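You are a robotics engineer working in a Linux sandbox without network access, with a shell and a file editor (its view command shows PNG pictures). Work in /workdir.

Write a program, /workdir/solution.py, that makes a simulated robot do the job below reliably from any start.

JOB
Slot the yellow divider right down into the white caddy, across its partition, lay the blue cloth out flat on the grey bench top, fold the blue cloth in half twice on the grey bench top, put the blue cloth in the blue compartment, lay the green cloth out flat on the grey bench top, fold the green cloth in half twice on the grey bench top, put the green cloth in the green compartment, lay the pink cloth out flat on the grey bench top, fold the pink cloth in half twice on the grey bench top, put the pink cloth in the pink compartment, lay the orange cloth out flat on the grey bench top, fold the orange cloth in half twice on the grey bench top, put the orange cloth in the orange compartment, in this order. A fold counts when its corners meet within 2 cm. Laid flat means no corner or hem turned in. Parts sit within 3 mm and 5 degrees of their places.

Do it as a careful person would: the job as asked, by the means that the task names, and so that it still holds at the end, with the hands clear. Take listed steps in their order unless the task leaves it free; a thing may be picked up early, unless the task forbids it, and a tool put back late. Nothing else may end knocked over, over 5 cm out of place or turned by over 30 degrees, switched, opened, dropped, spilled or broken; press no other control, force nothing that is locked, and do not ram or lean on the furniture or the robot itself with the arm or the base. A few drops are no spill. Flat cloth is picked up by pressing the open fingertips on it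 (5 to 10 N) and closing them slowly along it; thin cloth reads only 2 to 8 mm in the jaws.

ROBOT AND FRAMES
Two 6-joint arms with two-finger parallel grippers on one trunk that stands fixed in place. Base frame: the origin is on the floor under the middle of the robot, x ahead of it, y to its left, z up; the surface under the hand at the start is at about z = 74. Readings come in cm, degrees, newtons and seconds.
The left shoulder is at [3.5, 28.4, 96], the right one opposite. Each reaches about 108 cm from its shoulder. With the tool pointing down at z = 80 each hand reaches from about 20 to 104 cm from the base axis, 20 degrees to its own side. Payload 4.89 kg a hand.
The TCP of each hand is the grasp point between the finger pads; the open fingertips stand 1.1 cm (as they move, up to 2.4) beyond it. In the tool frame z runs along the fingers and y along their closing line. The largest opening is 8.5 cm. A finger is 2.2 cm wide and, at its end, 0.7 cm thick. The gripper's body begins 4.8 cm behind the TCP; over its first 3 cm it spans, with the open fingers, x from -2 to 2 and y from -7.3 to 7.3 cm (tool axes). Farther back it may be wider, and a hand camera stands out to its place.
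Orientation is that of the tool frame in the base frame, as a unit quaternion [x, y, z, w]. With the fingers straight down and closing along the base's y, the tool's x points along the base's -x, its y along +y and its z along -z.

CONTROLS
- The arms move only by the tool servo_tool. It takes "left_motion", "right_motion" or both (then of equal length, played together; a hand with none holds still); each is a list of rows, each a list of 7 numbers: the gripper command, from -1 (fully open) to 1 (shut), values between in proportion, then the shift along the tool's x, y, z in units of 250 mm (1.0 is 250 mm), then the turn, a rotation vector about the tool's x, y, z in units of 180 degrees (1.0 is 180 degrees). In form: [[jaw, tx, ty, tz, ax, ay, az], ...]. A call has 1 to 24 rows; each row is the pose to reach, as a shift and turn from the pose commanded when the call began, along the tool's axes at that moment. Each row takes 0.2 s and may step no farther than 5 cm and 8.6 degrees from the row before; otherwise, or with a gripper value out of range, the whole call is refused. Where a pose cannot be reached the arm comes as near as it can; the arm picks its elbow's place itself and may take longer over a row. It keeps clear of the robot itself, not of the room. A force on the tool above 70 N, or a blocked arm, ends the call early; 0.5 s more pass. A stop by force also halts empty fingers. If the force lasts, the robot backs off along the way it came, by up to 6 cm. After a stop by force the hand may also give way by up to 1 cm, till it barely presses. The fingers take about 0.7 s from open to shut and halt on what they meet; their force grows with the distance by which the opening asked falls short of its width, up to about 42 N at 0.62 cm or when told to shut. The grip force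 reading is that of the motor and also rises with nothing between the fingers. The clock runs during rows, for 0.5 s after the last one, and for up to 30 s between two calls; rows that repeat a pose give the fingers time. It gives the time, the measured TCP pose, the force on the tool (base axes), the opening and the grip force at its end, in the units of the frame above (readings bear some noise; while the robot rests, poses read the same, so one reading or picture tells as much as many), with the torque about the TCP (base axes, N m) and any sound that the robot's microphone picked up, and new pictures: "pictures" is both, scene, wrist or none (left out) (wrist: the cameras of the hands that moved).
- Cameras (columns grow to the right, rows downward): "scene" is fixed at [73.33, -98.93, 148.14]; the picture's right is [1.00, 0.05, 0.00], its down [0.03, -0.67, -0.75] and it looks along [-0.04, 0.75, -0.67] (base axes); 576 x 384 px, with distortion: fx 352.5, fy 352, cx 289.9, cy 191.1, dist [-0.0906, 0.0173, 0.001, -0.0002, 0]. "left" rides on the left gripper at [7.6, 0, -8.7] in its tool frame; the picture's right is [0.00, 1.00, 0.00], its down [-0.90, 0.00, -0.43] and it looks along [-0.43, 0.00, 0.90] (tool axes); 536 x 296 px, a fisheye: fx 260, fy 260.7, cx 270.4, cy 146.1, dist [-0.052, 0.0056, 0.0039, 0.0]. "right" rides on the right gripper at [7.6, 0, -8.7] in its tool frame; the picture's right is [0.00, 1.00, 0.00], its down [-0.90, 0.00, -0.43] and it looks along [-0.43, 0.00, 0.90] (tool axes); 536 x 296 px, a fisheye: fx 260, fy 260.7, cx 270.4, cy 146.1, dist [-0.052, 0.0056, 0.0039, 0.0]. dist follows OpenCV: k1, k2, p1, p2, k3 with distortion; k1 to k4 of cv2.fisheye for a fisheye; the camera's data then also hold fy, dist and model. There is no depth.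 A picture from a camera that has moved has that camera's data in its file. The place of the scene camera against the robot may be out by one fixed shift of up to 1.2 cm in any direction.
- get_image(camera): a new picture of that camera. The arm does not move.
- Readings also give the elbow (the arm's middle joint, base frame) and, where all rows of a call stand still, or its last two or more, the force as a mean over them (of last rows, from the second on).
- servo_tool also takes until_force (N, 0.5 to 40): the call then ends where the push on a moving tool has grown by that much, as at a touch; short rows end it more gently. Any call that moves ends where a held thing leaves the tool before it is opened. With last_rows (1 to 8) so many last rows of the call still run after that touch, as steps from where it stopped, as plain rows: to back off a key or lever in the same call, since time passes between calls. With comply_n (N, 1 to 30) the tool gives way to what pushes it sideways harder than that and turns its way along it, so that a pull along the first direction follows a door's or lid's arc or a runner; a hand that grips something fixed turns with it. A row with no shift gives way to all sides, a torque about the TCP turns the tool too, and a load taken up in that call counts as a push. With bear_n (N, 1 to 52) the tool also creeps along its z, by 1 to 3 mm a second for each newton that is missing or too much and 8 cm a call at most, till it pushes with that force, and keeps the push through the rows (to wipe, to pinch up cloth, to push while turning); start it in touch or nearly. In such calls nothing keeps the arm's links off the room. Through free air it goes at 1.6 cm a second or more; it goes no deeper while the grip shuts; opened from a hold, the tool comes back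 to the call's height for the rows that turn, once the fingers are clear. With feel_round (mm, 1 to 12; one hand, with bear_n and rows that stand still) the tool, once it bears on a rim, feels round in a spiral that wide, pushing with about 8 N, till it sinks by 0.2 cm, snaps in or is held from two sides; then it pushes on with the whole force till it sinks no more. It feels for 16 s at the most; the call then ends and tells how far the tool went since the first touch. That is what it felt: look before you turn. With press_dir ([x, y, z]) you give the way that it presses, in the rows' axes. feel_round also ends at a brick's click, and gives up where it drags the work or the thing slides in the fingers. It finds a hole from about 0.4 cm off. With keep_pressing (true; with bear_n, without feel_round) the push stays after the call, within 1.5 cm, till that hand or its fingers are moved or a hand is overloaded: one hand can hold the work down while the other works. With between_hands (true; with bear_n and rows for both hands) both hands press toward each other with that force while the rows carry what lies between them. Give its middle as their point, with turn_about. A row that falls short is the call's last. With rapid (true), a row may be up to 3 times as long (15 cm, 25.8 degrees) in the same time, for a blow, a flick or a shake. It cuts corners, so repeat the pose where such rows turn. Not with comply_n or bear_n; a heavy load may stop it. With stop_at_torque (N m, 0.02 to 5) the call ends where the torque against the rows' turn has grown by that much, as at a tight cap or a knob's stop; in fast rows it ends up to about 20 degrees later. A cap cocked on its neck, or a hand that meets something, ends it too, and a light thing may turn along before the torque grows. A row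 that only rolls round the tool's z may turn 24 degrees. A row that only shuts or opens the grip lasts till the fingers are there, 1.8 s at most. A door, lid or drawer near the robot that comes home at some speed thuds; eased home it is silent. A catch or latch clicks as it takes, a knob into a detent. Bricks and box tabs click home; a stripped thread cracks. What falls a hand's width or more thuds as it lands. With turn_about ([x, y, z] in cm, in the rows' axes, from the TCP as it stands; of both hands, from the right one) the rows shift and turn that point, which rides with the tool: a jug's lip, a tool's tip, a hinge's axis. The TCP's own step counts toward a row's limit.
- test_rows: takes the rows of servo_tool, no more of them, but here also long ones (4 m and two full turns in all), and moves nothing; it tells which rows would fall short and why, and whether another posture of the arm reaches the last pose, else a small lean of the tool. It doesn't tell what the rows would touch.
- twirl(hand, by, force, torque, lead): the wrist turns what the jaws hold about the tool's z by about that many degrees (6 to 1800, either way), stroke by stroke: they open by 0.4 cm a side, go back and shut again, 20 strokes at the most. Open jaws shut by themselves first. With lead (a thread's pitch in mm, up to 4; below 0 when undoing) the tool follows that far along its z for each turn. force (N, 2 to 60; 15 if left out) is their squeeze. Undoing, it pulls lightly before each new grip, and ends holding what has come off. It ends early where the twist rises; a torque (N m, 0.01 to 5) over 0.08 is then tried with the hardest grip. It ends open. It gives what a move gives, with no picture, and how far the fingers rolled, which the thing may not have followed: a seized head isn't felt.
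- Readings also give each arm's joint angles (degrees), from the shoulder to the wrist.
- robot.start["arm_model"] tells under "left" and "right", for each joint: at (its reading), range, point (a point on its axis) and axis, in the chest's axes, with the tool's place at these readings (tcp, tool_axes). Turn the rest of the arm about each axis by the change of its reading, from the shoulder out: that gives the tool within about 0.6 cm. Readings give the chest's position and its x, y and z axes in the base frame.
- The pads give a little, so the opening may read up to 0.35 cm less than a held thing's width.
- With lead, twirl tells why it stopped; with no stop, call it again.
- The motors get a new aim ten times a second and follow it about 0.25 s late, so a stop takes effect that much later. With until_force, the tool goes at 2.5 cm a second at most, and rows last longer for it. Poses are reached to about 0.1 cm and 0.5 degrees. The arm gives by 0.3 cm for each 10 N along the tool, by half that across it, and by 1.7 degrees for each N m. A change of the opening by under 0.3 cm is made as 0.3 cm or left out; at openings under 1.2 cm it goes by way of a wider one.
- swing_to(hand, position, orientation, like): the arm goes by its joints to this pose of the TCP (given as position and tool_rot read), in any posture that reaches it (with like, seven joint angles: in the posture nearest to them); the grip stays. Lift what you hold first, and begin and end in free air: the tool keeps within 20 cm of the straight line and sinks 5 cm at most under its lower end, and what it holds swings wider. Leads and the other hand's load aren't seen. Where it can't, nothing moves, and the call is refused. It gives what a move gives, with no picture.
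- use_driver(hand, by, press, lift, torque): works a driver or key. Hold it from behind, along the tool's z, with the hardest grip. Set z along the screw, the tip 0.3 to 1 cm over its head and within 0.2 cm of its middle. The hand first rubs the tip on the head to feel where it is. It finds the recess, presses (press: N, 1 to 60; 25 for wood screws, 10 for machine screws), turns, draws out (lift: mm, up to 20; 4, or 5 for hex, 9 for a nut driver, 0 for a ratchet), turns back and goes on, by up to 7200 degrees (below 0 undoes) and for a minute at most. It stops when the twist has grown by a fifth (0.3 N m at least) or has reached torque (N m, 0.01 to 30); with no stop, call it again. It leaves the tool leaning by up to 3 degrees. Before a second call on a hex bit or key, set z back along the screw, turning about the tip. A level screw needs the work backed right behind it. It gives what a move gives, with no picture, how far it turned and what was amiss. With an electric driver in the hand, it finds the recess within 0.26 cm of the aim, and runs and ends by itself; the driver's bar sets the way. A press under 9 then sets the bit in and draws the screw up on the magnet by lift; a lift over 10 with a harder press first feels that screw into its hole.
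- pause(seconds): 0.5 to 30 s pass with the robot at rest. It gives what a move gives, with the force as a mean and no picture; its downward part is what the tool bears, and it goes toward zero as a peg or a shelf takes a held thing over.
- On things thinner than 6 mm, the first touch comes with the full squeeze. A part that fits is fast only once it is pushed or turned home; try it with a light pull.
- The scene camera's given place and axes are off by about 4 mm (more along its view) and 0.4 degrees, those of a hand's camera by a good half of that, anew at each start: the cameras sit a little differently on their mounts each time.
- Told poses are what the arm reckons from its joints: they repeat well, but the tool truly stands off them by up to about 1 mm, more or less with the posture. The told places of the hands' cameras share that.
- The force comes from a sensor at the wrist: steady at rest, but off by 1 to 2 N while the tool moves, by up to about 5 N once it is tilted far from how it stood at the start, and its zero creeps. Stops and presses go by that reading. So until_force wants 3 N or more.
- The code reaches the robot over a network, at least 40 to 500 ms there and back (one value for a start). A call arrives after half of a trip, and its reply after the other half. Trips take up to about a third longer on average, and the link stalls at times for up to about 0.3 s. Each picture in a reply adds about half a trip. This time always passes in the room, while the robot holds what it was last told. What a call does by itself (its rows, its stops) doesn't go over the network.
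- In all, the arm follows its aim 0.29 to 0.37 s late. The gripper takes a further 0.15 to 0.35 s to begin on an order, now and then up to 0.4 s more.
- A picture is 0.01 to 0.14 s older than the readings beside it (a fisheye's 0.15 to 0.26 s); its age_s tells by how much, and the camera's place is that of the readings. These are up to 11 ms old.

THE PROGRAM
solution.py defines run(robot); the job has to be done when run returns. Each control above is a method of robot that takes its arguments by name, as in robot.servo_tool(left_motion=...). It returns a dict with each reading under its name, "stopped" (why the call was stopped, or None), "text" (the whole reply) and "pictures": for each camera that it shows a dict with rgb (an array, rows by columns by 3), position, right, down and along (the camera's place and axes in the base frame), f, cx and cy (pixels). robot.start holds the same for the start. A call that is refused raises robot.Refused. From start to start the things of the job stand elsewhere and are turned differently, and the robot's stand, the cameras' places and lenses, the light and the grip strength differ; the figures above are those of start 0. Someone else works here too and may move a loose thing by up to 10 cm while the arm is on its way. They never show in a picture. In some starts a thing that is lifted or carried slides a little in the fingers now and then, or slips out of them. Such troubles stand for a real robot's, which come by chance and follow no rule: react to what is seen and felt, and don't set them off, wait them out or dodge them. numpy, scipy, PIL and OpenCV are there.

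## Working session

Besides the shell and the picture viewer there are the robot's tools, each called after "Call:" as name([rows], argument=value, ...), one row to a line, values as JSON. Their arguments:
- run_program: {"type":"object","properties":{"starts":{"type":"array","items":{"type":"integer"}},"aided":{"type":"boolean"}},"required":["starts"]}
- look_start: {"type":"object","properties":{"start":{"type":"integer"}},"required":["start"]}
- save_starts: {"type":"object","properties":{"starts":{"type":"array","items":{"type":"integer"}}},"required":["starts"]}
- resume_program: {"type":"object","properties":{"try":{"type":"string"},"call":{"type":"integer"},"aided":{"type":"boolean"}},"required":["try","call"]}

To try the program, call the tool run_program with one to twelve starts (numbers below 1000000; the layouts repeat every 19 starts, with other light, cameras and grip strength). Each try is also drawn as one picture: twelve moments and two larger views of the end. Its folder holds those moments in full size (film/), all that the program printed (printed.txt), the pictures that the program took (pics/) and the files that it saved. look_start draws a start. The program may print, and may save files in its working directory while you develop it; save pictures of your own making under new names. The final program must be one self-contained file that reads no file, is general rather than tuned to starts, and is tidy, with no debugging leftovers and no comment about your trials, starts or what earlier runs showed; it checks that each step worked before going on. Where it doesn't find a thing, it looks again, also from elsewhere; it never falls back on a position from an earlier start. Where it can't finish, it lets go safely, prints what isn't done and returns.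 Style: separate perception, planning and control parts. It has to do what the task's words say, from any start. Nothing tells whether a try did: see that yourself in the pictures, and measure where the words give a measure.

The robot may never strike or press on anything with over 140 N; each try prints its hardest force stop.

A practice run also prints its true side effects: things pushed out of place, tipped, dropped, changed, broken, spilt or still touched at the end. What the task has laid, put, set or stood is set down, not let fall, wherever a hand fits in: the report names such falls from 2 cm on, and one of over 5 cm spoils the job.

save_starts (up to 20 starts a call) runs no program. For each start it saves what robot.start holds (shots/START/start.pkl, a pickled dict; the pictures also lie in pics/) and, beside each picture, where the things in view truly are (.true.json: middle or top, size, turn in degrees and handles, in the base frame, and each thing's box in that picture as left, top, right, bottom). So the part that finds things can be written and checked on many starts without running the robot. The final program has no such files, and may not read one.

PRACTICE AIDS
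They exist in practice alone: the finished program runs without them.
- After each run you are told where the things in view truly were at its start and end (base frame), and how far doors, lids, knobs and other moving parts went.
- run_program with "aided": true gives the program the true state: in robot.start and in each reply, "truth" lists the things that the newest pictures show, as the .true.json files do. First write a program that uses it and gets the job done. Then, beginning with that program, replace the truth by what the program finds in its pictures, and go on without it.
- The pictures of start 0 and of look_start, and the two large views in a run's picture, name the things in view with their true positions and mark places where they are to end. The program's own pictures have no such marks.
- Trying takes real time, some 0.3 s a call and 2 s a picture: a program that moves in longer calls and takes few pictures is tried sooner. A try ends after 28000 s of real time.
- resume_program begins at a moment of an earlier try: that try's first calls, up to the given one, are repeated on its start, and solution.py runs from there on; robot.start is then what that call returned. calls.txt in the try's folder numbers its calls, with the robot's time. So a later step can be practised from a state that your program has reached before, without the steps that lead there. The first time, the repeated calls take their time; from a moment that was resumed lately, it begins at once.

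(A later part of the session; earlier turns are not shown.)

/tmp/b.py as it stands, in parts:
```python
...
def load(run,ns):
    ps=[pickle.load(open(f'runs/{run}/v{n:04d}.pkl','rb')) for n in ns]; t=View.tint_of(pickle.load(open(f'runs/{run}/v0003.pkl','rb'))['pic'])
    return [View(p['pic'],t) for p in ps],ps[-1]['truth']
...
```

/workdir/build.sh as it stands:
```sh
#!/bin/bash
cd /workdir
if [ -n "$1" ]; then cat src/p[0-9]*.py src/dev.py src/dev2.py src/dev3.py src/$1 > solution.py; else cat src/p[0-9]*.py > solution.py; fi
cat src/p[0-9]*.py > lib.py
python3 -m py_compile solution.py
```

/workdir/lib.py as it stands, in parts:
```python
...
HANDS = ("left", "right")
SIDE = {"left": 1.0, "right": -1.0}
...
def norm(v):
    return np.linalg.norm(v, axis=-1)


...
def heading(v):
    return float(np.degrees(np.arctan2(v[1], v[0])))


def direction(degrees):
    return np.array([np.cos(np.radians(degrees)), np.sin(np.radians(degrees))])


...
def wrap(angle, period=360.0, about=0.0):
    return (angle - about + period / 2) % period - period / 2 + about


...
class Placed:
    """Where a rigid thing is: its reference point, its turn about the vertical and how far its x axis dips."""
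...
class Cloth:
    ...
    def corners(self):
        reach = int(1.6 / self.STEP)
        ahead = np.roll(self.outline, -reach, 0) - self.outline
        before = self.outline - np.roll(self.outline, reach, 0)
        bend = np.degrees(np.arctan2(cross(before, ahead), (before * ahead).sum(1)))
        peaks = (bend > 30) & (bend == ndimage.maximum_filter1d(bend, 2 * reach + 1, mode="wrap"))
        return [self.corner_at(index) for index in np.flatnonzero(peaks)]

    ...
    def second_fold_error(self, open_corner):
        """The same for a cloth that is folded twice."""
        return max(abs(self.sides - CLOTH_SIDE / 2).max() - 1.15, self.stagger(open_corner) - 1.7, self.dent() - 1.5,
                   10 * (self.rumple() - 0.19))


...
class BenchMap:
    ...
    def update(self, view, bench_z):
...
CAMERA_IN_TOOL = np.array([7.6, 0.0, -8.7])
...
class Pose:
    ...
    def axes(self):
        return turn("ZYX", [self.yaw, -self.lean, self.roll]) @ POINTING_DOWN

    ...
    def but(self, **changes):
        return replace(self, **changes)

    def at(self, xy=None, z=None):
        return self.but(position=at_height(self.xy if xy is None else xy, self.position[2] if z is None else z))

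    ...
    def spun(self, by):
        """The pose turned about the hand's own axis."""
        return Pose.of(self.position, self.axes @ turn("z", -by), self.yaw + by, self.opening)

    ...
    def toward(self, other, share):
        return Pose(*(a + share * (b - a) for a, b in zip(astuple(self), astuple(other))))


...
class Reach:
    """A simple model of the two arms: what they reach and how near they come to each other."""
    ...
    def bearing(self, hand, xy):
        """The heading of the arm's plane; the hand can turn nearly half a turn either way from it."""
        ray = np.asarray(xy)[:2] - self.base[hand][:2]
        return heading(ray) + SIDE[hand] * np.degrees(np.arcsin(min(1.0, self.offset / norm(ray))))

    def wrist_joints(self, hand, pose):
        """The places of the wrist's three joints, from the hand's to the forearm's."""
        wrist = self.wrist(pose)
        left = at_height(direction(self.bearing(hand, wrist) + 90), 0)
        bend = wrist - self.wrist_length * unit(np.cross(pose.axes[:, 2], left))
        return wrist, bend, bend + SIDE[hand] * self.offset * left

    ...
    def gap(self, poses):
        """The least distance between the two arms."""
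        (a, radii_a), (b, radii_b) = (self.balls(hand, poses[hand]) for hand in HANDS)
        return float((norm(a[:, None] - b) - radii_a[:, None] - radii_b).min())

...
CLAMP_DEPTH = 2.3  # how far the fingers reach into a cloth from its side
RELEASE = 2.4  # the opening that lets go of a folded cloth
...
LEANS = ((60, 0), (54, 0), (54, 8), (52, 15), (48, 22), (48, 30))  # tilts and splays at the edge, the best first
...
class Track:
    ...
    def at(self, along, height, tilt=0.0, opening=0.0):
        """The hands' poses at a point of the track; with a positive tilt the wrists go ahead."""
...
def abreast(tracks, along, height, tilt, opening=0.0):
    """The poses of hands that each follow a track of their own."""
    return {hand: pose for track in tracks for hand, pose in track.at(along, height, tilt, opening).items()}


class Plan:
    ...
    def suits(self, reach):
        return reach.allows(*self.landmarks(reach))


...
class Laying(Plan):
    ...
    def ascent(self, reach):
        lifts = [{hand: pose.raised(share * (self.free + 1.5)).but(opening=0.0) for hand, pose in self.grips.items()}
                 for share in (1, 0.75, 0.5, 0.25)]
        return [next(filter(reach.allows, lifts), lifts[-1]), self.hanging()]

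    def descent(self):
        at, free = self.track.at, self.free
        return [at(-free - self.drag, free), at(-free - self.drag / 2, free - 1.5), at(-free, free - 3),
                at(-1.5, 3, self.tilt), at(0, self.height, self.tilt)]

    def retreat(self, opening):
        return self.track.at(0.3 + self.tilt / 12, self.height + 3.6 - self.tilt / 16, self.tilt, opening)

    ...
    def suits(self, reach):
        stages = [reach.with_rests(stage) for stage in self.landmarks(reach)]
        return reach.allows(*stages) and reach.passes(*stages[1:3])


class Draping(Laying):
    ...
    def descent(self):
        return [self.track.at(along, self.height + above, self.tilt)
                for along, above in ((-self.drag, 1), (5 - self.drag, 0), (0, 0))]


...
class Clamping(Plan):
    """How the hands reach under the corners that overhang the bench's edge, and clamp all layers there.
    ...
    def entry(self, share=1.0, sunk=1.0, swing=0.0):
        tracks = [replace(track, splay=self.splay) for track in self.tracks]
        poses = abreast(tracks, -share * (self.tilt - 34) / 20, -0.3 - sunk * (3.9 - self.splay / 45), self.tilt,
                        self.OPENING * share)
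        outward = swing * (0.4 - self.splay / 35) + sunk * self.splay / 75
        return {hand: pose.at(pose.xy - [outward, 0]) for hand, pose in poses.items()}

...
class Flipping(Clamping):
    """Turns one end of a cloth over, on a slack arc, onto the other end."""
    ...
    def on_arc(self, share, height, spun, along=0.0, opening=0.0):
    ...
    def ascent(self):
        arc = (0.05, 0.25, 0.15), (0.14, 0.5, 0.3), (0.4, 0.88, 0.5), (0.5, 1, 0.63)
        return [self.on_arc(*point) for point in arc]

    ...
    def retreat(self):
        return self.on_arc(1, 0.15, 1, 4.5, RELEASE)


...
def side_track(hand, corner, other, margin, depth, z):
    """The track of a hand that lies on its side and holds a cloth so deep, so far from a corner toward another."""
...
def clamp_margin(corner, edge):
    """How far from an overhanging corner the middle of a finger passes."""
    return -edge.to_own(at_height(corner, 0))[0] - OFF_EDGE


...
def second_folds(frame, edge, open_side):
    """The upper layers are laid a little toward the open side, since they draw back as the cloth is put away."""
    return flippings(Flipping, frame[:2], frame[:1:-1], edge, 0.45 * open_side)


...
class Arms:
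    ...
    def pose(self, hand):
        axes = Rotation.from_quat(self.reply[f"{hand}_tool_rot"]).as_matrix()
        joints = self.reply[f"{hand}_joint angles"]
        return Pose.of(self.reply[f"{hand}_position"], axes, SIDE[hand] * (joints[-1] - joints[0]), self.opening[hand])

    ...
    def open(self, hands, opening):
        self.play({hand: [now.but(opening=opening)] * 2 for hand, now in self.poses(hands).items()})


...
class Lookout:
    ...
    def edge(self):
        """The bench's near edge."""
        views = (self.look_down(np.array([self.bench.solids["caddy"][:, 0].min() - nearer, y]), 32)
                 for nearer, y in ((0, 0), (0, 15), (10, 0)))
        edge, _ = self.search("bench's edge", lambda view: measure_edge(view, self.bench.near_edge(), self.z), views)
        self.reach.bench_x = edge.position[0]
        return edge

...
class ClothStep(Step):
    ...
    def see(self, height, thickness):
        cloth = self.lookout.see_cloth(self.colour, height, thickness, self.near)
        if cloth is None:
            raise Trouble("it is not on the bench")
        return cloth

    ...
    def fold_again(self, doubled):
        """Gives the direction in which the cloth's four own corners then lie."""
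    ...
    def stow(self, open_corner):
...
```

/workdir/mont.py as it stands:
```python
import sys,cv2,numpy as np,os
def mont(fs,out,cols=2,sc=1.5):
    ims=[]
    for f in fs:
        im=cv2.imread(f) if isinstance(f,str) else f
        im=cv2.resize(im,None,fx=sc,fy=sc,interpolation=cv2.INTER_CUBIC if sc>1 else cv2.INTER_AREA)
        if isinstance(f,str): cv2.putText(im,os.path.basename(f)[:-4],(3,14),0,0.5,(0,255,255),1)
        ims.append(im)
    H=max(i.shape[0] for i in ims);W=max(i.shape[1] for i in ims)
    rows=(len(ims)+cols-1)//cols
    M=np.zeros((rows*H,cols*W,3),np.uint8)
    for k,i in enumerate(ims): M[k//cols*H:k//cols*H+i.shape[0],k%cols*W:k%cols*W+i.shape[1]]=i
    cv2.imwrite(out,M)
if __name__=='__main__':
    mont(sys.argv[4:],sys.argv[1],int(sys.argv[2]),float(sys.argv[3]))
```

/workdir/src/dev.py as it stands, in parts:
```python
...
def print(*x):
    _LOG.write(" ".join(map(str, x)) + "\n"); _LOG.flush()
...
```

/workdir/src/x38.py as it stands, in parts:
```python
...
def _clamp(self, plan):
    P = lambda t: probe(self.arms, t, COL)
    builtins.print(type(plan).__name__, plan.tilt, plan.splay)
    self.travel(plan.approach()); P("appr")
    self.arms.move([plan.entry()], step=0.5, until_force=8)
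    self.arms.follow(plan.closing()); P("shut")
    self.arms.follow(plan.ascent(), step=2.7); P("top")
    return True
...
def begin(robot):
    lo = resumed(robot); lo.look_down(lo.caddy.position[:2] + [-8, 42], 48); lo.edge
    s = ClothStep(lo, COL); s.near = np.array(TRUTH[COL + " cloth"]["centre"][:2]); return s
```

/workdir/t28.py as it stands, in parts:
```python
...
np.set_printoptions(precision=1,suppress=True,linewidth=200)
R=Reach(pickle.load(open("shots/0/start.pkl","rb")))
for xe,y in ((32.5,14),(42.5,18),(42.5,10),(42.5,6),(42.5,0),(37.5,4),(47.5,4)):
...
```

Call:
resume_program(try="053_start288", call=84, aided=true)

```text
start 288: the program ran to its end; ended at 324 s after 73 calls; force stops 0; side effects: none; picture: runs/054_start288/film.png
truly, at the start (base frame, cm): yellow divider middle [49.0, -21.0, 77.2], turned -90.0 degrees; blue cloth middle [39.7, 20.2, 75.8], its own corners [[44.8, 21.9, 74.1], [37.1, 24.3, 74.1], [30.1, 11.2, 74.3], [50.0, 14.9, 74.1]], 36% lying open; grey bench top top [55.0, -12.7, 74.0], turned -90.0 degrees; blue compartment top [40.6, -33.6, 74.4], turned -90.0 degrees; green cloth middle [60.5, 28.4, 75.6], its own corners [[64.4, 20.8, 74.1], [68.2, 32.6, 75.7], [51.0, 37.6, 74.1], [49.9, 19.9, 76.7]], 46% lying open; green compartment top [40.6, -50.4, 74.4], turned -90.0 degrees; pink cloth middle [67.0, 11.4, 75.5], its own corners [[63.3, 19.5, 74.1], [63.6, 12.1, 74.1], [72.3, -0.1, 74.1], [75.3, 4.7, 74.8]], 24% lying open; pink compartment top [57.4, -33.6, 74.4], turned -90.0 degrees; orange cloth middle [71.2, -12.5, 75.5], its own corners [[69.2, -3.4, 74.1], [75.4, -11.4, 74.1], [76.0, -22.7, 74.5], [59.4, -9.6, 74.1]], 38% lying open; orange compartment top [57.4, -50.4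, 74.4], turned -90.0 degrees; white cloth caddy middle [49.0, -42.0, 76.0], turned -90.0 degrees; divider stand middle [49.0, -21.0, 75.1], turned -90.0 degrees
truly, at the end (base frame, cm): yellow divider middle [49.4, -41.4, 77.0], turned -91.0 degrees; blue cloth middle [40.9, -33.3, 74.9], its own corners [[47.0, -26.6, 75.1], [46.0, -27.6, 74.7], [45.9, -27.3, 74.6], [46.9, -27.6, 75.5]], 27% lying open; grey bench top top [55.0, -12.7, 74.0], turned -90.0 degrees; blue compartment top [41.0, -32.9, 74.4], turned -91.0 degrees; green cloth middle [60.5, 28.3, 75.6], its own corners [[64.4, 20.8, 74.1], [68.2, 32.6, 75.7], [50.9, 37.7, 74.1], [49.8, 19.0, 75.9]], 49% lying open; green compartment top [40.8, -49.7, 74.4], turned -91.0 degrees; pink cloth middle [67.1, 11.4, 75.4], its own corners [[63.3, 19.5, 74.1], [63.6, 12.1, 74.1], [72.3, -0.1, 74.1], [75.3, 4.6, 74.7]], 24% lying open; pink compartment top [57.8, -33.1, 74.4], turned -91.0 degrees; orange cloth middle [71.2, -12.5, 75.5], its own corners [[69.2, -3.4, 74.1], [75.4, -11.4, 74.1], [76.0, -22.7, 74.5], [59.5, -9.6, 74.1]], 38% lying open; orange compartment top [57.6, -49.9, 74.4], turned -91.0 degrees; divider stand middle [49.0, -21.2, 75.1], turned -90.0 degrees; white cloth caddy middle [49.3, -41.4, 76.0], turned -91.0 degrees
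Flipping 48 30
appr   #18 [25.1 -4.9 -1.2] [50.0 -6.7 1.1] [50.4 -7.1 0.5] [25.4 -4.9 -1.3] tip [26.8 -6.2 2.1] w 6.12 6.12
shut   #22 [26.4 -3.9 1.4] [49.7 -6.8 1.1] [50.1 -7.1 0.5] [26.4 -3.9 1.4] tip [26.3 -3.0 0.8] w 0.29 0.29
top    #26 [37.3 -4.3 12.3] [49.8 -6.7 1.1] [50.2 -7.1 0.5] [37.3 -4.1 12.3] tip [37.2 -3.4 11.5] w 0.24 0.24
down   #29 [48.0 -5.7 2.4] [50.2 -6.3 1.2] [50.6 -6.7 0.6] [48.2 -5.4 2.5] tip [48.0 -4.8 1.7] w 0.24 0.24
open   #32 [49.5 -6.0 3.5] [50.4 -6.5 0.7] [50.8 -6.7 0.2] [49.6 -5.5 2.8] tip [48.0 -4.7 1.8] w 2.35 2.35
out    #35 [50.7 -7.3 1.5] [50.5 -6.8 0.8] [50.8 -7.0 0.4] [50.4 -6.5 1.3] tip [48.1 -9.4 3.1] w 2.35 2.35
F2 #37 E-0.39 st0.9 r0.13 MAX 0.85
Stowing 48 22
appr   #53 [26.3 -6.5 0.9] [26.9 -5.7 0.4] [26.7 -6.0 0.3] [26.8 -5.8 1.2] tip [26.6 -7.1 2.5] w 8.5 7.13
shut   #57 [26.2 -6.6 2.5] [27.0 -5.6 1.2] [27.1 -5.6 1.1] [26.5 -6.2 2.3] tip [25.9 -4.2 0.5] w 8.5 0.4
top    #61 [39.3 -37.9 25.8] [38.8 -38.4 24.1] [38.6 -38.2 24.0] [39.4 -38.3 25.3] tip [40.0 -39.8 23.3] w 8.5 0.35
down   #65 [45.0 -29.3 5.3] [44.5 -30.0 3.7] [44.2 -29.8 3.6] [45.1 -29.8 4.9] tip [45.6 -31.3 3.0] w 8.5 0.35
open   #68 [45.0 -28.6 5.3] [44.8 -29.4 3.6] [44.6 -29.0 3.4] [45.0 -29.6 5.1] tip [45.6 -31.2 3.3] w 8.5 2.29
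out    #71 [47.0 -26.6 1.1] [46.0 -27.6 0.7] [45.9 -27.3 0.6] [46.9 -27.6 1.5] tip [47.5 -28.4 7.1] w 8.5 2.35
ST #73 E-1.15 MAX 1.41
```

```bash
cd /workdir; ls runs | tail -2
```

```text
053_start290
054_start288
```

```bash
cd /workdir && cat > wv.py <<'E'
"""wv.py RUN_startN n... : raw wrist pictures, cropped"""
import sys,pickle,numpy as np,cv2,os
from mont import mont
T=[]
for n in sys.argv[2:]:
    d=pickle.load(open(f'runs/{sys.argv[1]}/v{int(n):04d}.pkl','rb')); im=d['pic']['rgb'][...,::-1]
    im=cv2.resize(np.ascontiguousarray(im[10:230,130:410]),None,fx=1.4,fy=1.4,interpolation=cv2.INTER_CUBIC)
    im=np.uint8(np.clip(im*1.25,0,255)); cv2.putText(im,n,(2,12),0,0.5,(0,0,255),1); T.append(im)
mont(T,'v/a.png',int(os.environ.get('C',4)),1)
E
python3 wv.py 054_start288 18 22 26 29 32 35 53 57 61 65 68 71
```

```text
(no output)
```

View /workdir/v/a.png

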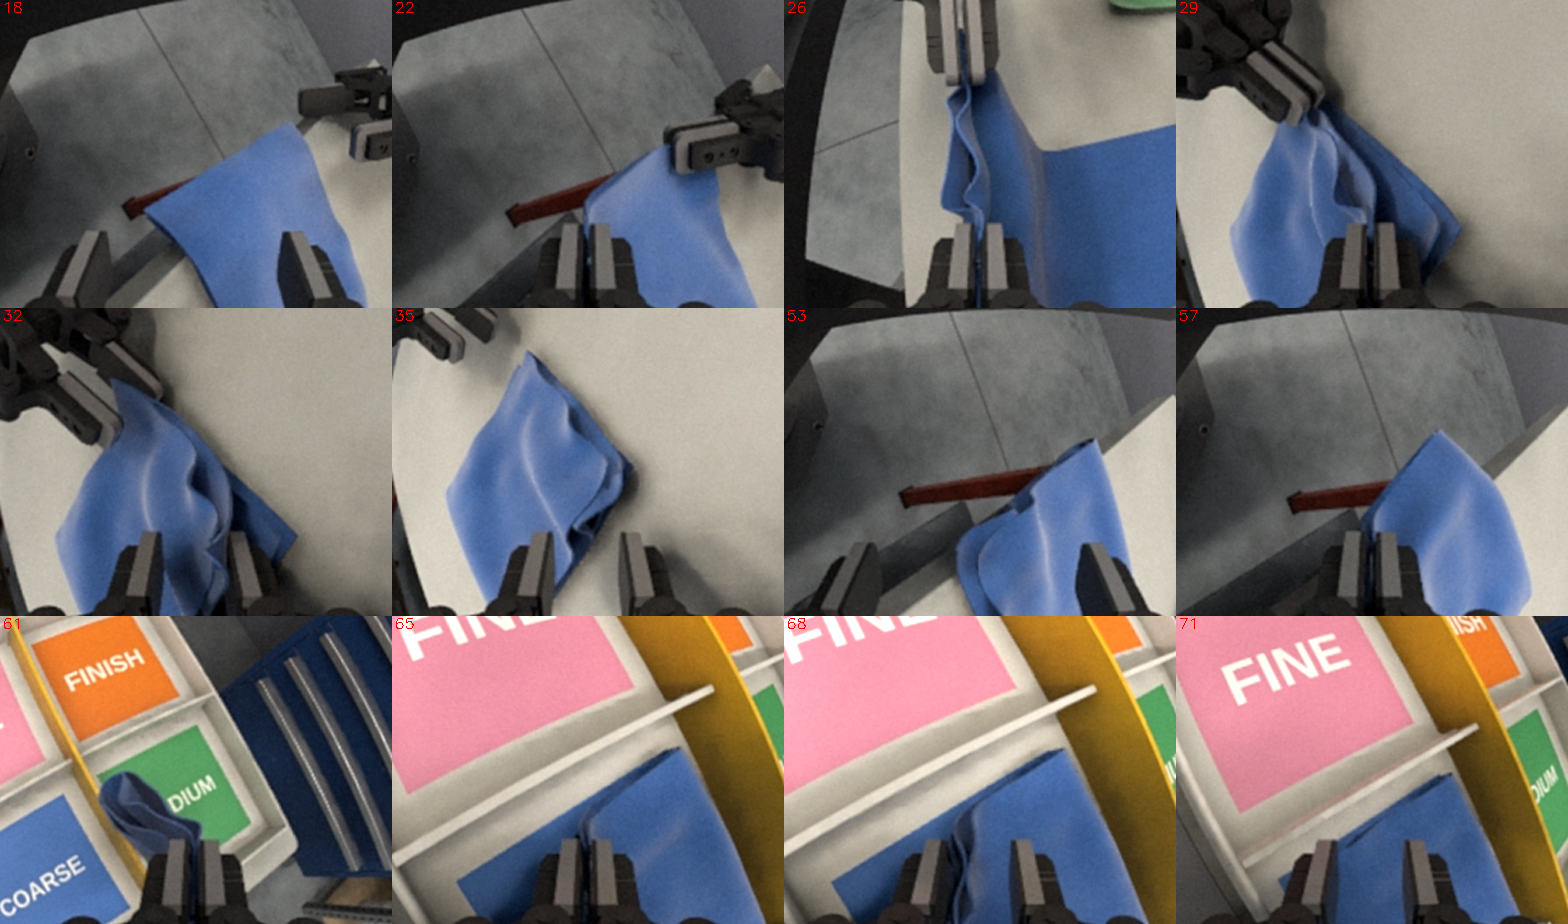

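```bash
cd /workdir && cat > /tmp/a3.py <<'E'
import pickle,numpy as np
from lib import *
st=pickle.load(open('shots/0/start.pkl','rb')); R=Reach(st); R.bench_z=73.92
def twist(hand,pose):
    wrist,bend,forearm=R.wrist_joints(hand,pose)
    return wrap(heading((bend - wrist) @ pose.axes), about=pose.yaw - R.bearing(hand, wrist)), forearm[2]-74, bend[2]-74
for xe in (27.5,32.5,37.5,42.5,47.5):
    R.bench_x=xe; edge=Placed(np.array([xe,0,73.92]),0.0)
    fr=np.array([[xe-2.05,6.4],[xe-2.05,-6.4],[xe+23.55,-6.4],[xe+23.55,6.4]])
    p=next(p for p in second_folds(fr,edge,direction(-90)) if p.suits(R))
    print(xe,p.tilt,p.splay,p.spin,'start',np.round(twist('right',p.entry()['right'])),'gap',round(R.gap(p.entry()),1), [int(twist('right',s['right'])[0]) for s in p.ascent()+p.descent()+[p.retreat()]])
    for gt in (52,60,68):
      for gs in (15,0,-15,-30):
        q=replace(p.goals[1],splay=gs).at(0,1.4,gt)['right'].spun(-180)
        print('    tilt',gt,'gs',gs,np.round(twist('right',q)),end=' |')
      print()
q=p.entry()['right']; print(q.axes, q.axes@CAMERA_IN_TOOL)
E
PYTHONPATH=.:$PYTHONPATH python3 /tmp/a3.py
```

```text
27.5 48 22 150 start [-28.  15.  15.] gap 1.5 [-45, -65, -89, -106, -125, -140, -147, -139]
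    tilt 52 gs 15 [-178.   21.   21.] |    tilt 52 gs 0 [-178.   19.   19.] |    tilt 52 gs -15 [-177.   16.   16.] |    tilt 52 gs -30 [-177.   12.   12.] |
    tilt 60 gs 15 [-173.   19.   19.] |    tilt 60 gs 0 [-172.   16.   16.] |    tilt 60 gs -15 [-171.   14.   14.] |    tilt 60 gs -30 [-171.   10.   10.] |
    tilt 68 gs 15 [-166.   16.   16.] |    tilt 68 gs 0 [-164.   14.   14.] |    tilt 68 gs -15 [-163.   12.   12.] |    tilt 68 gs -30 [-162.    9.    9.] |
32.5 52 15 150 start [-27.  14.  14.] gap 1.5 [-43, -63, -87, -104, -124, -139, -147, -139]
    tilt 52 gs 15 [-177.   21.   21.] |    tilt 52 gs 0 [-177.   19.   19.] |    tilt 52 gs -15 [-177.   16.   16.] |    tilt 52 gs -30 [-177.   12.   12.] |
    tilt 60 gs 15 [-173.   19.   19.] |    tilt 60 gs 0 [-172.   16.   16.] |    tilt 60 gs -15 [-171.   14.   14.] |    tilt 60 gs -30 [-171.   10.   10.] |
    tilt 68 gs 15 [-167.   16.   16.] |    tilt 68 gs 0 [-165.   14.   14.] |    tilt 68 gs -15 [-163.   12.   12.] |    tilt 68 gs -30 [-163.    9.    9.] |
37.5 60 0 150 start [-27.   8.   8.] gap 1.5 [-42, -62, -86, -103, -123, -138, -147, -140]
    tilt 52 gs 15 [-177.   21.   21.] |    tilt 52 gs 0 [-177.   19.   19.] |    tilt 52 gs -15 [-177.   16.   16.] |    tilt 52 gs -30 [-177.   12.   12.] |
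    tilt 60 gs 15 [-173.   19.   19.] |    tilt 60 gs 0 [-172.   16.   16.] |    tilt 60 gs -15 [-172.   14.   14.] |    tilt 60 gs -30 [-172.   10.   10.] |
    tilt 68 gs 15 [-167.   16.   16.] |    tilt 68 gs 0 [-166.   14.   14.] |    tilt 68 gs -15 [-164.   12.   12.] |    tilt 68 gs -30 [-164.    8.    8.] |
42.5 60 0 150 start [-26.   8.   8.] gap 1.5 [-41, -61, -85, -102, -122, -138, -146, -140]
    tilt 52 gs 15 [-177.   21.   21.] |    tilt 52 gs 0 [-177.   19.   19.] |    tilt 52 gs -15 [-176.   16.   16.] |    tilt 52 gs -30 [-177.   12.   12.] |
    tilt 60 gs 15 [-173.   19.   19.] |    tilt 60 gs 0 [-172.   16.   16.] |    tilt 60 gs -15 [-172.   14.   14.] |    tilt 60 gs -30 [-172.   10.   10.] |
    tilt 68 gs 15 [-167.   16.   16.] |    tilt 68 gs 0 [-166.   14.   14.] |    tilt 68 gs -15 [-164.   12.   12.] |    tilt 68 gs -30 [-164.    8.    8.] |
47.5 60 0 150 start [-24.   8.   8.] gap 1.5 [-40, -61, -84, -102, -122, -137, -146, -140]
    tilt 52 gs 15 [-177.   21.   21.] |    tilt 52 gs 0 [-176.   19.   19.] |    tilt 52 gs -15 [-176.   16.   16.] |    tilt 52 gs -30 [-176.   12.   12.] |
    tilt 60 gs 15 [-173.   19.   19.] |    tilt 60 gs 0 [-172.   16.   16.] |    tilt 60 gs -15 [-171.   14.   14.] |    tilt 60 gs -30 [-172.   10.   10.] |
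    tilt 68 gs 15 [-167.   16.   16.] |    tilt 68 gs 0 [-166.   14.   14.] |    tilt 68 gs -15 [-165.   12.   12.] |    tilt 68 gs -30 [-165.    8.    8.] |
[[-9.91789341e-01  6.39411915e-02  1.10749392e-01]
 [ 1.27882383e-01  4.95894670e-01  8.58914764e-01]
 [ 6.93889390e-17  8.66025404e-01 -5.00000000e-01]] [-8.5011187  -6.50065234  4.35      ]
```

```bash
cd /workdir && cat > src/x39.py <<'E'
V = dict(spin=150, gt=52, gs=0, slack=0.3, short=None, iron=0.0, h=0.12, deeper=0.0, aside=0.45, stow=False, rel=2.4, rh=0.15)
def _entry(self, share=1.0, sunk=1.0, swing=0.0, deep=1.0):
    tracks = [replace(track, splay=self.splay) for track in self.tracks]
    poses = abreast(tracks, -share * (self.tilt - 34) / 20, -0.3 - sunk * (3.9 - self.splay / 45), self.tilt, self.OPENING * share)
    outward = swing * (0.4 - self.splay / 35) + sunk * self.splay / 75
    return {hand: pose.but(position=pose.position - [outward, 0, 0] + (hand == "right") * (deep * V["iron"] + V["deeper"]) * pose.axes[:, 2]) for hand, pose in poses.items()}
def _closing(self):
    rising = (0.9, 0.75), (0.8, 0.5, 0.6), (0.7, 0.3, 1), (0.55, 0.15, 1)
    g = 1.35 / self.OPENING
    shutting = ((0.4, 0.15, 0.5), (g, 0.15), (g, 0.15), (g, 0.15, 0, .8), (g, 0.15, 0, .6), (g, 0.15, 0, .4), (0, .07, 0, .2), (0, 0, 0, 0), (0, 0, 0, 0)) if V["iron"] else ((0.4, 0.15, 0.5), (0.24, 0.15), (0.24, 0.15), (0, 0), (0, 0))
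    return [self.entry(*point) for point in rising + shutting]
def _appr(self): return {hand: pose.but(position=pose.position - 4.7 * pose.axes[:, 2]) for hand, pose in self.entry(deep=0).items()}
Clamping.entry, Clamping.closing, Clamping.approach = _entry, _closing, _appr
def _arc(self, share, height, spun, along=0.0, opening=0.0):
    poses = {}
    for track, goal in zip(self.tracks, self.goals):
        (hand,), radius = track.yaws, norm(goal.origin - track.origin) / 2
        first, last = (way.at(along - 2 * max(V["slack"], 0.1) * height, height * radius, tilt, opening)[hand]
                       for way, tilt in ((replace(track, splay=self.splay), self.tilt), (replace(goal, splay=V["gs"]), V["gt"])))
        poses[hand] = first.toward(last, share).spun(SIDE[hand] * spun * self.spin)
    return poses
Flipping.on_arc = _arc
Flipping.descent = lambda self: [self.on_arc(*p) for p in V.get("desc", ((0.72, 0.7, 0.8), (0.9, 0.35, 0.93), (1, V["h"], 1)))]
Flipping.retreat = lambda self: self.on_arc(1, V["rh"], 1, 4.5, V["rel"])
def flippings(kind, corners, places, edge, aside=0.0):
    depth, z = min(CLAMP_DEPTH, norm(corners[1] - corners[0]) / 2 - 3.75), edge.position[2]
    for (tilt, splay), spin in itertools.product(LEANS, (V["spin"], V["spin"] - 10)):
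        tracks, goals = [], []
        for hand, corner, place in zip(HANDS, corners, places + aside / 0.45 * V["aside"] * max(1 - splay / 20, 0)):
            margin = clamp_margin(corner, edge)
            tracks.append(side_track(hand, corner, place, margin, depth, z))
            goals.append(side_track(hand, place, corner, margin + (0.15 + splay / 28 if V["short"] is None else V["short"]), depth + V["slack"], z))
        yield kind(tracks, tilt, splay, goals, spin)
def run(robot):
    global RELEASE
    s = begin(robot); RELEASE = V["rel"]; w = s.fold_again(s.see(42, 0.4)); RELEASE = 2.4
    if V["stow"]: s.stow(w)
    else: s.see(30, 0.7).second_fold_error(w)
E
sed -i 's/builtins.print(type(plan).__name__, plan.tilt, plan.splay)/builtins.print(type(plan).__name__, plan.tilt, plan.splay, getattr(plan, "spin", ""))/' src/x38.py
cat > ex.sh <<'E'
#!/bin/bash
# ex.sh colour "k=v, ..."
cd /workdir; (cat src/x38.py src/x39.py; echo "COL = '$1'; V.update($2)") > src/e38.py; ./build.sh e38.py
E
chmod +x ex.sh; ./ex.sh blue "spin=168, gt=56, gs=10, slack=-0.1, short=0.5, iron=1.0"
```

```text
(no output)
```

Call:
resume_program(try="053_start288", call=84, aided=true)

```text
start 288: the program ran to its end; ended at 270 s after 38 calls; force stops 0; side effects: none; picture: runs/055_start288/film.png
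truly, at the start (base frame, cm): yellow divider middle [49.0, -21.0, 77.2], turned -90.0 degrees; blue cloth middle [39.7, 20.2, 75.8], its own corners [[44.8, 21.9, 74.1], [37.1, 24.3, 74.1], [30.1, 11.2, 74.3], [50.0, 14.9, 74.1]], 36% lying open; grey bench top top [55.0, -12.7, 74.0], turned -90.0 degrees; blue compartment top [40.6, -33.6, 74.4], turned -90.0 degrees; green cloth middle [60.5, 28.4, 75.6], its own corners [[64.4, 20.8, 74.1], [68.2, 32.6, 75.7], [51.0, 37.6, 74.1], [49.9, 19.9, 76.7]], 46% lying open; green compartment top [40.6, -50.4, 74.4], turned -90.0 degrees; pink cloth middle [67.0, 11.4, 75.5], its own corners [[63.3, 19.5, 74.1], [63.6, 12.1, 74.1], [72.3, -0.1, 74.1], [75.3, 4.7, 74.8]], 24% lying open; pink compartment top [57.4, -33.6, 74.4], turned -90.0 degrees; orange cloth middle [71.2, -12.5, 75.5], its own corners [[69.2, -3.4, 74.1], [75.4, -11.4, 74.1], [76.0, -22.7, 74.5], [59.4, -9.6, 74.1]], 38% lying open; orange compartment top [57.4, -50.4, 74.4], turned -90.0 degrees; white cloth caddy middle [49.0, -42.0, 76.0], turned -90.0 degrees; divider stand middle [49.0, -21.0, 75.1], turned -90.0 degrees
truly, at the end (base frame, cm): yellow divider middle [49.1, -42.1, 77.0], turned -90.0 degrees; blue cloth middle [45.0, -0.8, 74.5], its own corners [[51.9, -6.3, 74.5], [50.8, -6.2, 74.5], [51.2, -6.3, 74.3], [51.3, -6.4, 74.9]], 26% lying open; grey bench top top [55.0, -12.7, 74.0], turned -90.0 degrees; blue compartment top [40.7, -33.6, 74.4], turned -90.0 degrees; green cloth middle [60.5, 28.3, 75.6], its own corners [[64.4, 20.8, 74.1], [68.2, 32.6, 75.7], [50.9, 37.7, 74.1], [49.8, 19.0, 75.9]], 49% lying open; green compartment top [40.6, -50.4, 74.4], turned -90.0 degrees; pink cloth middle [67.1, 11.4, 75.4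], its own corners [[63.3, 19.5, 74.1], [63.6, 12.1, 74.1], [72.3, -0.1, 74.1], [75.3, 4.6, 74.7]], 24% lying open; pink compartment top [57.5, -33.8, 74.4], turned -90.0 degrees; orange cloth middle [71.2, -12.5, 75.5], its own corners [[69.2, -3.4, 74.1], [75.4, -11.4, 74.1], [76.0, -22.7, 74.5], [59.5, -9.6, 74.1]], 38% lying open; orange compartment top [57.4, -50.6, 74.4], turned -90.0 degrees; divider stand middle [49.0, -21.2, 75.1], turned -90.0 degrees; white cloth caddy middle [49.0, -42.1, 76.0], turned -90.0 degrees
Flipping 48 22 168
appr   #18 [25.4 -6.3 -0.8] [50.6 -6.0 1.1] [51.1 -6.4 0.5] [25.7 -6.4 -0.8] tip [26.7 -7.3 2.2] w 6.07 6.2
shut   #22 [25.4 -5.9 2.5] [50.5 -6.0 1.1] [50.9 -6.4 0.6] [26.0 -6.0 2.2] tip [26.0 -4.3 0.6] w 0.24 0.24
top    #26 [38.7 -5.6 14.5] [50.7 -5.9 1.1] [51.2 -6.3 0.6] [38.4 -5.7 14.3] tip [37.9 -4.3 12.6] w 0.24 0.24
down   #29 [50.8 -6.3 3.3] [50.7 -5.9 1.1] [51.2 -6.3 0.6] [50.6 -6.3 3.3] tip [49.7 -4.6 2.1] w 0.24 0.24
open   #32 [51.6 -6.1 2.1] [50.8 -6.3 0.3] [51.2 -6.3 0.2] [51.1 -6.1 2.4] tip [49.7 -4.5 2.1] w 2.44 2.44
out    #35 [51.9 -6.3 0.5] [50.8 -6.2 0.5] [51.2 -6.3 0.3] [51.3 -6.4 0.9] tip [50.1 -9.7 3.5] w 2.44 2.44
F2 #38 E-0.85 st0.7 r0.07 MAX 1.10
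```

```bash
cd /workdir; C=3 python3 wv.py 055_start288 18 22 26 29 32 35
```

```text
(no output)
```

View /workdir/v/a.png

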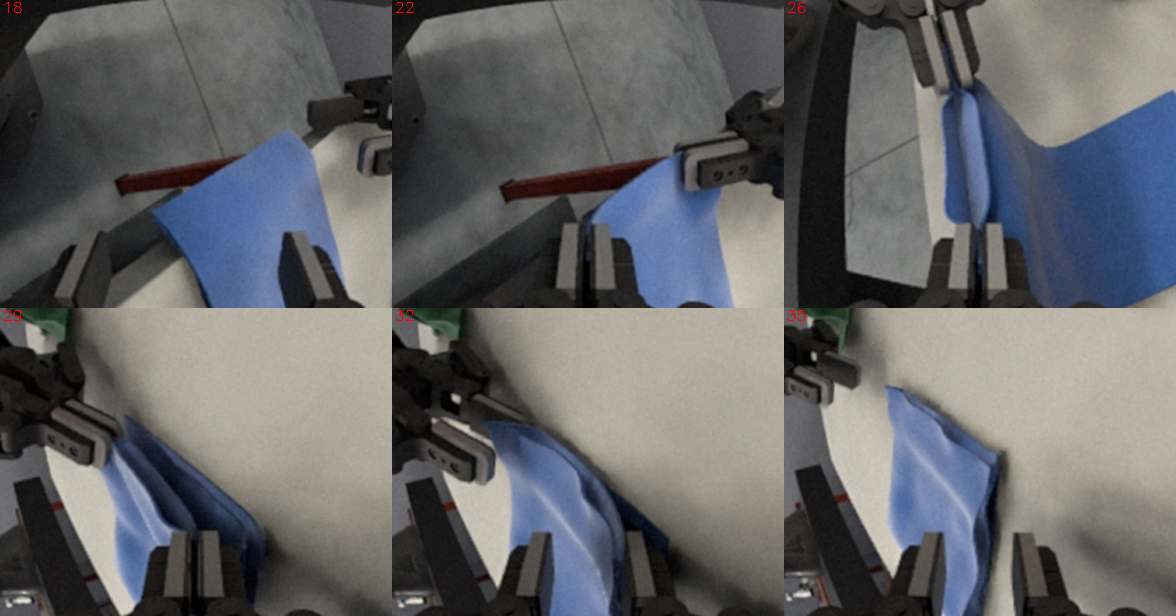

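```bash
cd /workdir; ./ex.sh blue "spin=168, gt=56, gs=14, slack=-0.1, short=0.5, iron=1.0, stow=True"; grep -E "clamp|_put" runs/055_start288/log.txt | grep "t=" | cut -c1-260
```

```text
  #15 33s t=239.9 take_at_edge>_clamp>travel>follow | l [26.81, 7.91, 80.28] F[-0.2, 0.0, 1.0] w6.07 g0.0 | r [26.85, -8.59, 80.34] F[2.2, 1.2, 2.5] w6.2 g0.0
  #16 34s t=240.9 take_at_edge>_clamp>travel>follow | l [27.0, 7.86, 77.21] F[-0.1, 0.1, 1.0] w6.07 g0.0 | r [26.94, -8.65, 77.22] F[2.4, 0.9, 2.5] w6.2 g0.1
  #19 39s t=244.4 fold_again>take_at_edge>_clamp | l [26.14, 4.29, 74.31] F[-0.2, 0.1, 0.9] w6.07 g0.0 | r [25.88, -4.25, 73.65] F[2.5, 0.9, 2.4] w6.2 g0.0
  #20 46s t=247.8 fold_again>take_at_edge>_clamp>follow | l [26.47, 5.27, 76.05] F[-0.3, -5.2, 2.9] w0.24 g31.9 | r [26.38, -6.13, 76.11] F[2.3, 7.4, 3.8] w0.24 g32.3
  #23 63s t=253.6 fold_again>take_at_edge>_clamp>follow | l [36.38, 5.13, 86.88] F[-0.7, -9.7, 0.2] w0.24 g31.7 | r [36.29, -6.03, 86.78] F[1.9, 10.4, 2.4] w0.24 g31.8
  #24 68s t=255.5 fold_again>take_at_edge>_clamp>follow | l [38.39, 5.2, 87.98] F[-1.2, -12.8, 0.3] w0.24 g32.4 | r [38.26, -6.17, 87.99] F[2.1, 13.6, 2.1] w0.24 g31.8
  #27 79s t=258.8 fold_again>_put>follow | l [50.26, 5.53, 77.37] F[-0.5, -14.9, 1.0] w0.24 g32.2 | r [50.12, -6.53, 77.4] F[2.3, 15.8, 2.4] w0.24 g31.7
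  #30 88s t=262.5 fold_again>_put>open | l [50.23, 5.23, 77.29] F[-0.39, -0.35, 1.01] w2.44 g0.1 | r [50.11, -6.37, 77.37] F[2.06, 1.22, 1.96] w2.44 g0.0
  #33 92s t=264.6 fold_again>_put | l [50.91, 10.59, 78.87] F[-0.4, -0.1, 1.0] w2.44 g0.0 | r [50.57, -11.52, 78.76] F[2.6, 1.3, 1.9] w2.44 g0.0
```

Call:
resume_program(try="053_start288", call=84, aided=true)

```text
start 288: the program ran to its end; ended at 330 s after 77 calls; force stops 0; side effects: none; picture: runs/056_start288/film.png
truly, at the start (base frame, cm): yellow divider middle [49.0, -21.0, 77.2], turned -90.0 degrees; blue cloth middle [39.7, 20.2, 75.8], its own corners [[44.8, 21.9, 74.1], [37.1, 24.3, 74.1], [30.1, 11.2, 74.3], [50.0, 14.9, 74.1]], 36% lying open; grey bench top top [55.0, -12.7, 74.0], turned -90.0 degrees; blue compartment top [40.6, -33.6, 74.4], turned -90.0 degrees; green cloth middle [60.5, 28.4, 75.6], its own corners [[64.4, 20.8, 74.1], [68.2, 32.6, 75.7], [51.0, 37.6, 74.1], [49.9, 19.9, 76.7]], 46% lying open; green compartment top [40.6, -50.4, 74.4], turned -90.0 degrees; pink cloth middle [67.0, 11.4, 75.5], its own corners [[63.3, 19.5, 74.1], [63.6, 12.1, 74.1], [72.3, -0.1, 74.1], [75.3, 4.7, 74.8]], 24% lying open; pink compartment top [57.4, -33.6, 74.4], turned -90.0 degrees; orange cloth middle [71.2, -12.5, 75.5], its own corners [[69.2, -3.4, 74.1], [75.4, -11.4, 74.1], [76.0, -22.7, 74.5], [59.4, -9.6, 74.1]], 38% lying open; orange compartment top [57.4, -50.4, 74.4], turned -90.0 degrees; white cloth caddy middle [49.0, -42.0, 76.0], turned -90.0 degrees; divider stand middle [49.0, -21.0, 75.1], turned -90.0 degrees
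truly, at the end (base frame, cm): yellow divider middle [49.3, -41.4, 77.0], turned -91.0 degrees; blue cloth middle [40.5, -32.5, 75.1], its own corners [[46.5, -26.5, 74.8], [45.4, -26.7, 74.7], [45.2, -26.2, 74.5], [46.7, -27.3, 75.2]], 25% lying open; grey bench top top [55.0, -12.7, 74.0], turned -90.0 degrees; blue compartment top [41.0, -32.9, 74.4], turned -91.0 degrees; green cloth middle [60.5, 28.3, 75.6], its own corners [[64.4, 20.8, 74.1], [68.2, 32.6, 75.7], [50.9, 37.7, 74.1], [49.8, 19.0, 75.9]], 49% lying open; green compartment top [40.7, -49.7, 74.4], turned -91.0 degrees; pink cloth middle [67.1, 11.4, 75.4], its own corners [[63.3, 19.5, 74.1], [63.6, 12.1, 74.1], [72.3, -0.1, 74.1], [75.3, 4.6, 74.7]], 24% lying open; pink compartment top [57.8, -33.2, 74.4], turned -91.0 degrees; orange cloth middle [71.2, -12.5, 75.5], its own corners [[69.2, -3.4, 74.1], [75.4, -11.4, 74.1], [76.0, -22.7, 74.5], [59.5, -9.6, 74.1]], 38% lying open; orange compartment top [57.5, -50.0, 74.4], turned -91.0 degrees; divider stand middle [49.0, -21.2, 75.1], turned -90.0 degrees; white cloth caddy middle [49.2, -41.5, 76.0], turned -91.0 degrees
Flipping 48 22 168
appr   #18 [25.2 -5.5 -1.2] [50.1 -6.4 1.1] [50.5 -6.8 0.5] [25.5 -5.5 -1.2] tip [26.6 -6.6 2.1] w 6.12 6.36
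shut   #22 [25.3 -5.1 2.5] [49.7 -6.5 1.1] [50.2 -6.8 0.5] [25.9 -5.1 2.0] tip [26.2 -3.5 0.5] w 0.24 0.24
top    #26 [38.4 -5.3 14.2] [50.0 -6.4 1.1] [50.4 -6.7 0.6] [38.1 -5.4 13.9] tip [37.5 -4.1 12.2] w 0.24 0.24
down   #29 [50.2 -6.6 3.2] [50.0 -6.4 1.1] [50.4 -6.7 0.6] [50.0 -6.5 3.3] tip [48.8 -4.9 2.1] w 0.24 0.29
open   #32 [50.5 -6.9 2.5] [50.0 -6.7 0.4] [50.4 -6.8 0.2] [50.3 -6.4 2.7] tip [48.8 -4.8 2.2] w 2.44 2.35
out    #35 [50.8 -7.2 0.6] [50.0 -6.7 0.4] [50.4 -6.8 0.2] [50.6 -6.9 1.0] tip [49.1 -9.8 3.3] w 2.44 2.35
F2 #38 E-0.69 st1.0 r0.07 MAX 0.94
Stowing 48 22 
appr   #57 [25.7 7.8 0.3] [26.3 8.6 0.2] [26.2 8.2 0.0] [26.0 8.0 0.8] tip [26.7 7.2 2.5] w 8.5 7.13
shut   #61 [26.1 7.4 3.0] [26.6 8.3 2.0] [26.7 8.1 2.0] [26.1 7.6 3.1] tip [26.1 10.2 0.6] w 8.5 0.4
top    #65 [39.3 -37.7 26.4] [38.9 -38.2 25.0] [38.7 -38.0 25.0] [39.6 -38.2 26.2] tip [39.9 -39.8 23.3] w 8.5 0.35
down   #69 [44.8 -29.0 5.9] [44.3 -29.6 4.6] [44.1 -29.4 4.6] [45.1 -29.5 5.8] tip [45.2 -31.4 3.0] w 8.5 0.35
open   #72 [44.9 -29.0 5.9] [44.5 -29.1 4.5] [44.4 -28.9 4.5] [45.1 -29.8 5.8] tip [45.1 -31.3 3.3] w 8.5 2.31
out    #75 [46.5 -26.5 0.8] [45.4 -26.7 0.7] [45.2 -26.2 0.5] [46.7 -27.3 1.2] tip [47.1 -28.3 7.0] w 8.5 2.35
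ST #77 E-0.87 MAX 1.86
```

```bash
cd /workdir; python3 wv.py 056_start288 $(grep -oP '^(appr|shut|top|down|open|out) +#\K\d+' runs/056_start288/printed.txt)
```

```text
(no output)
```

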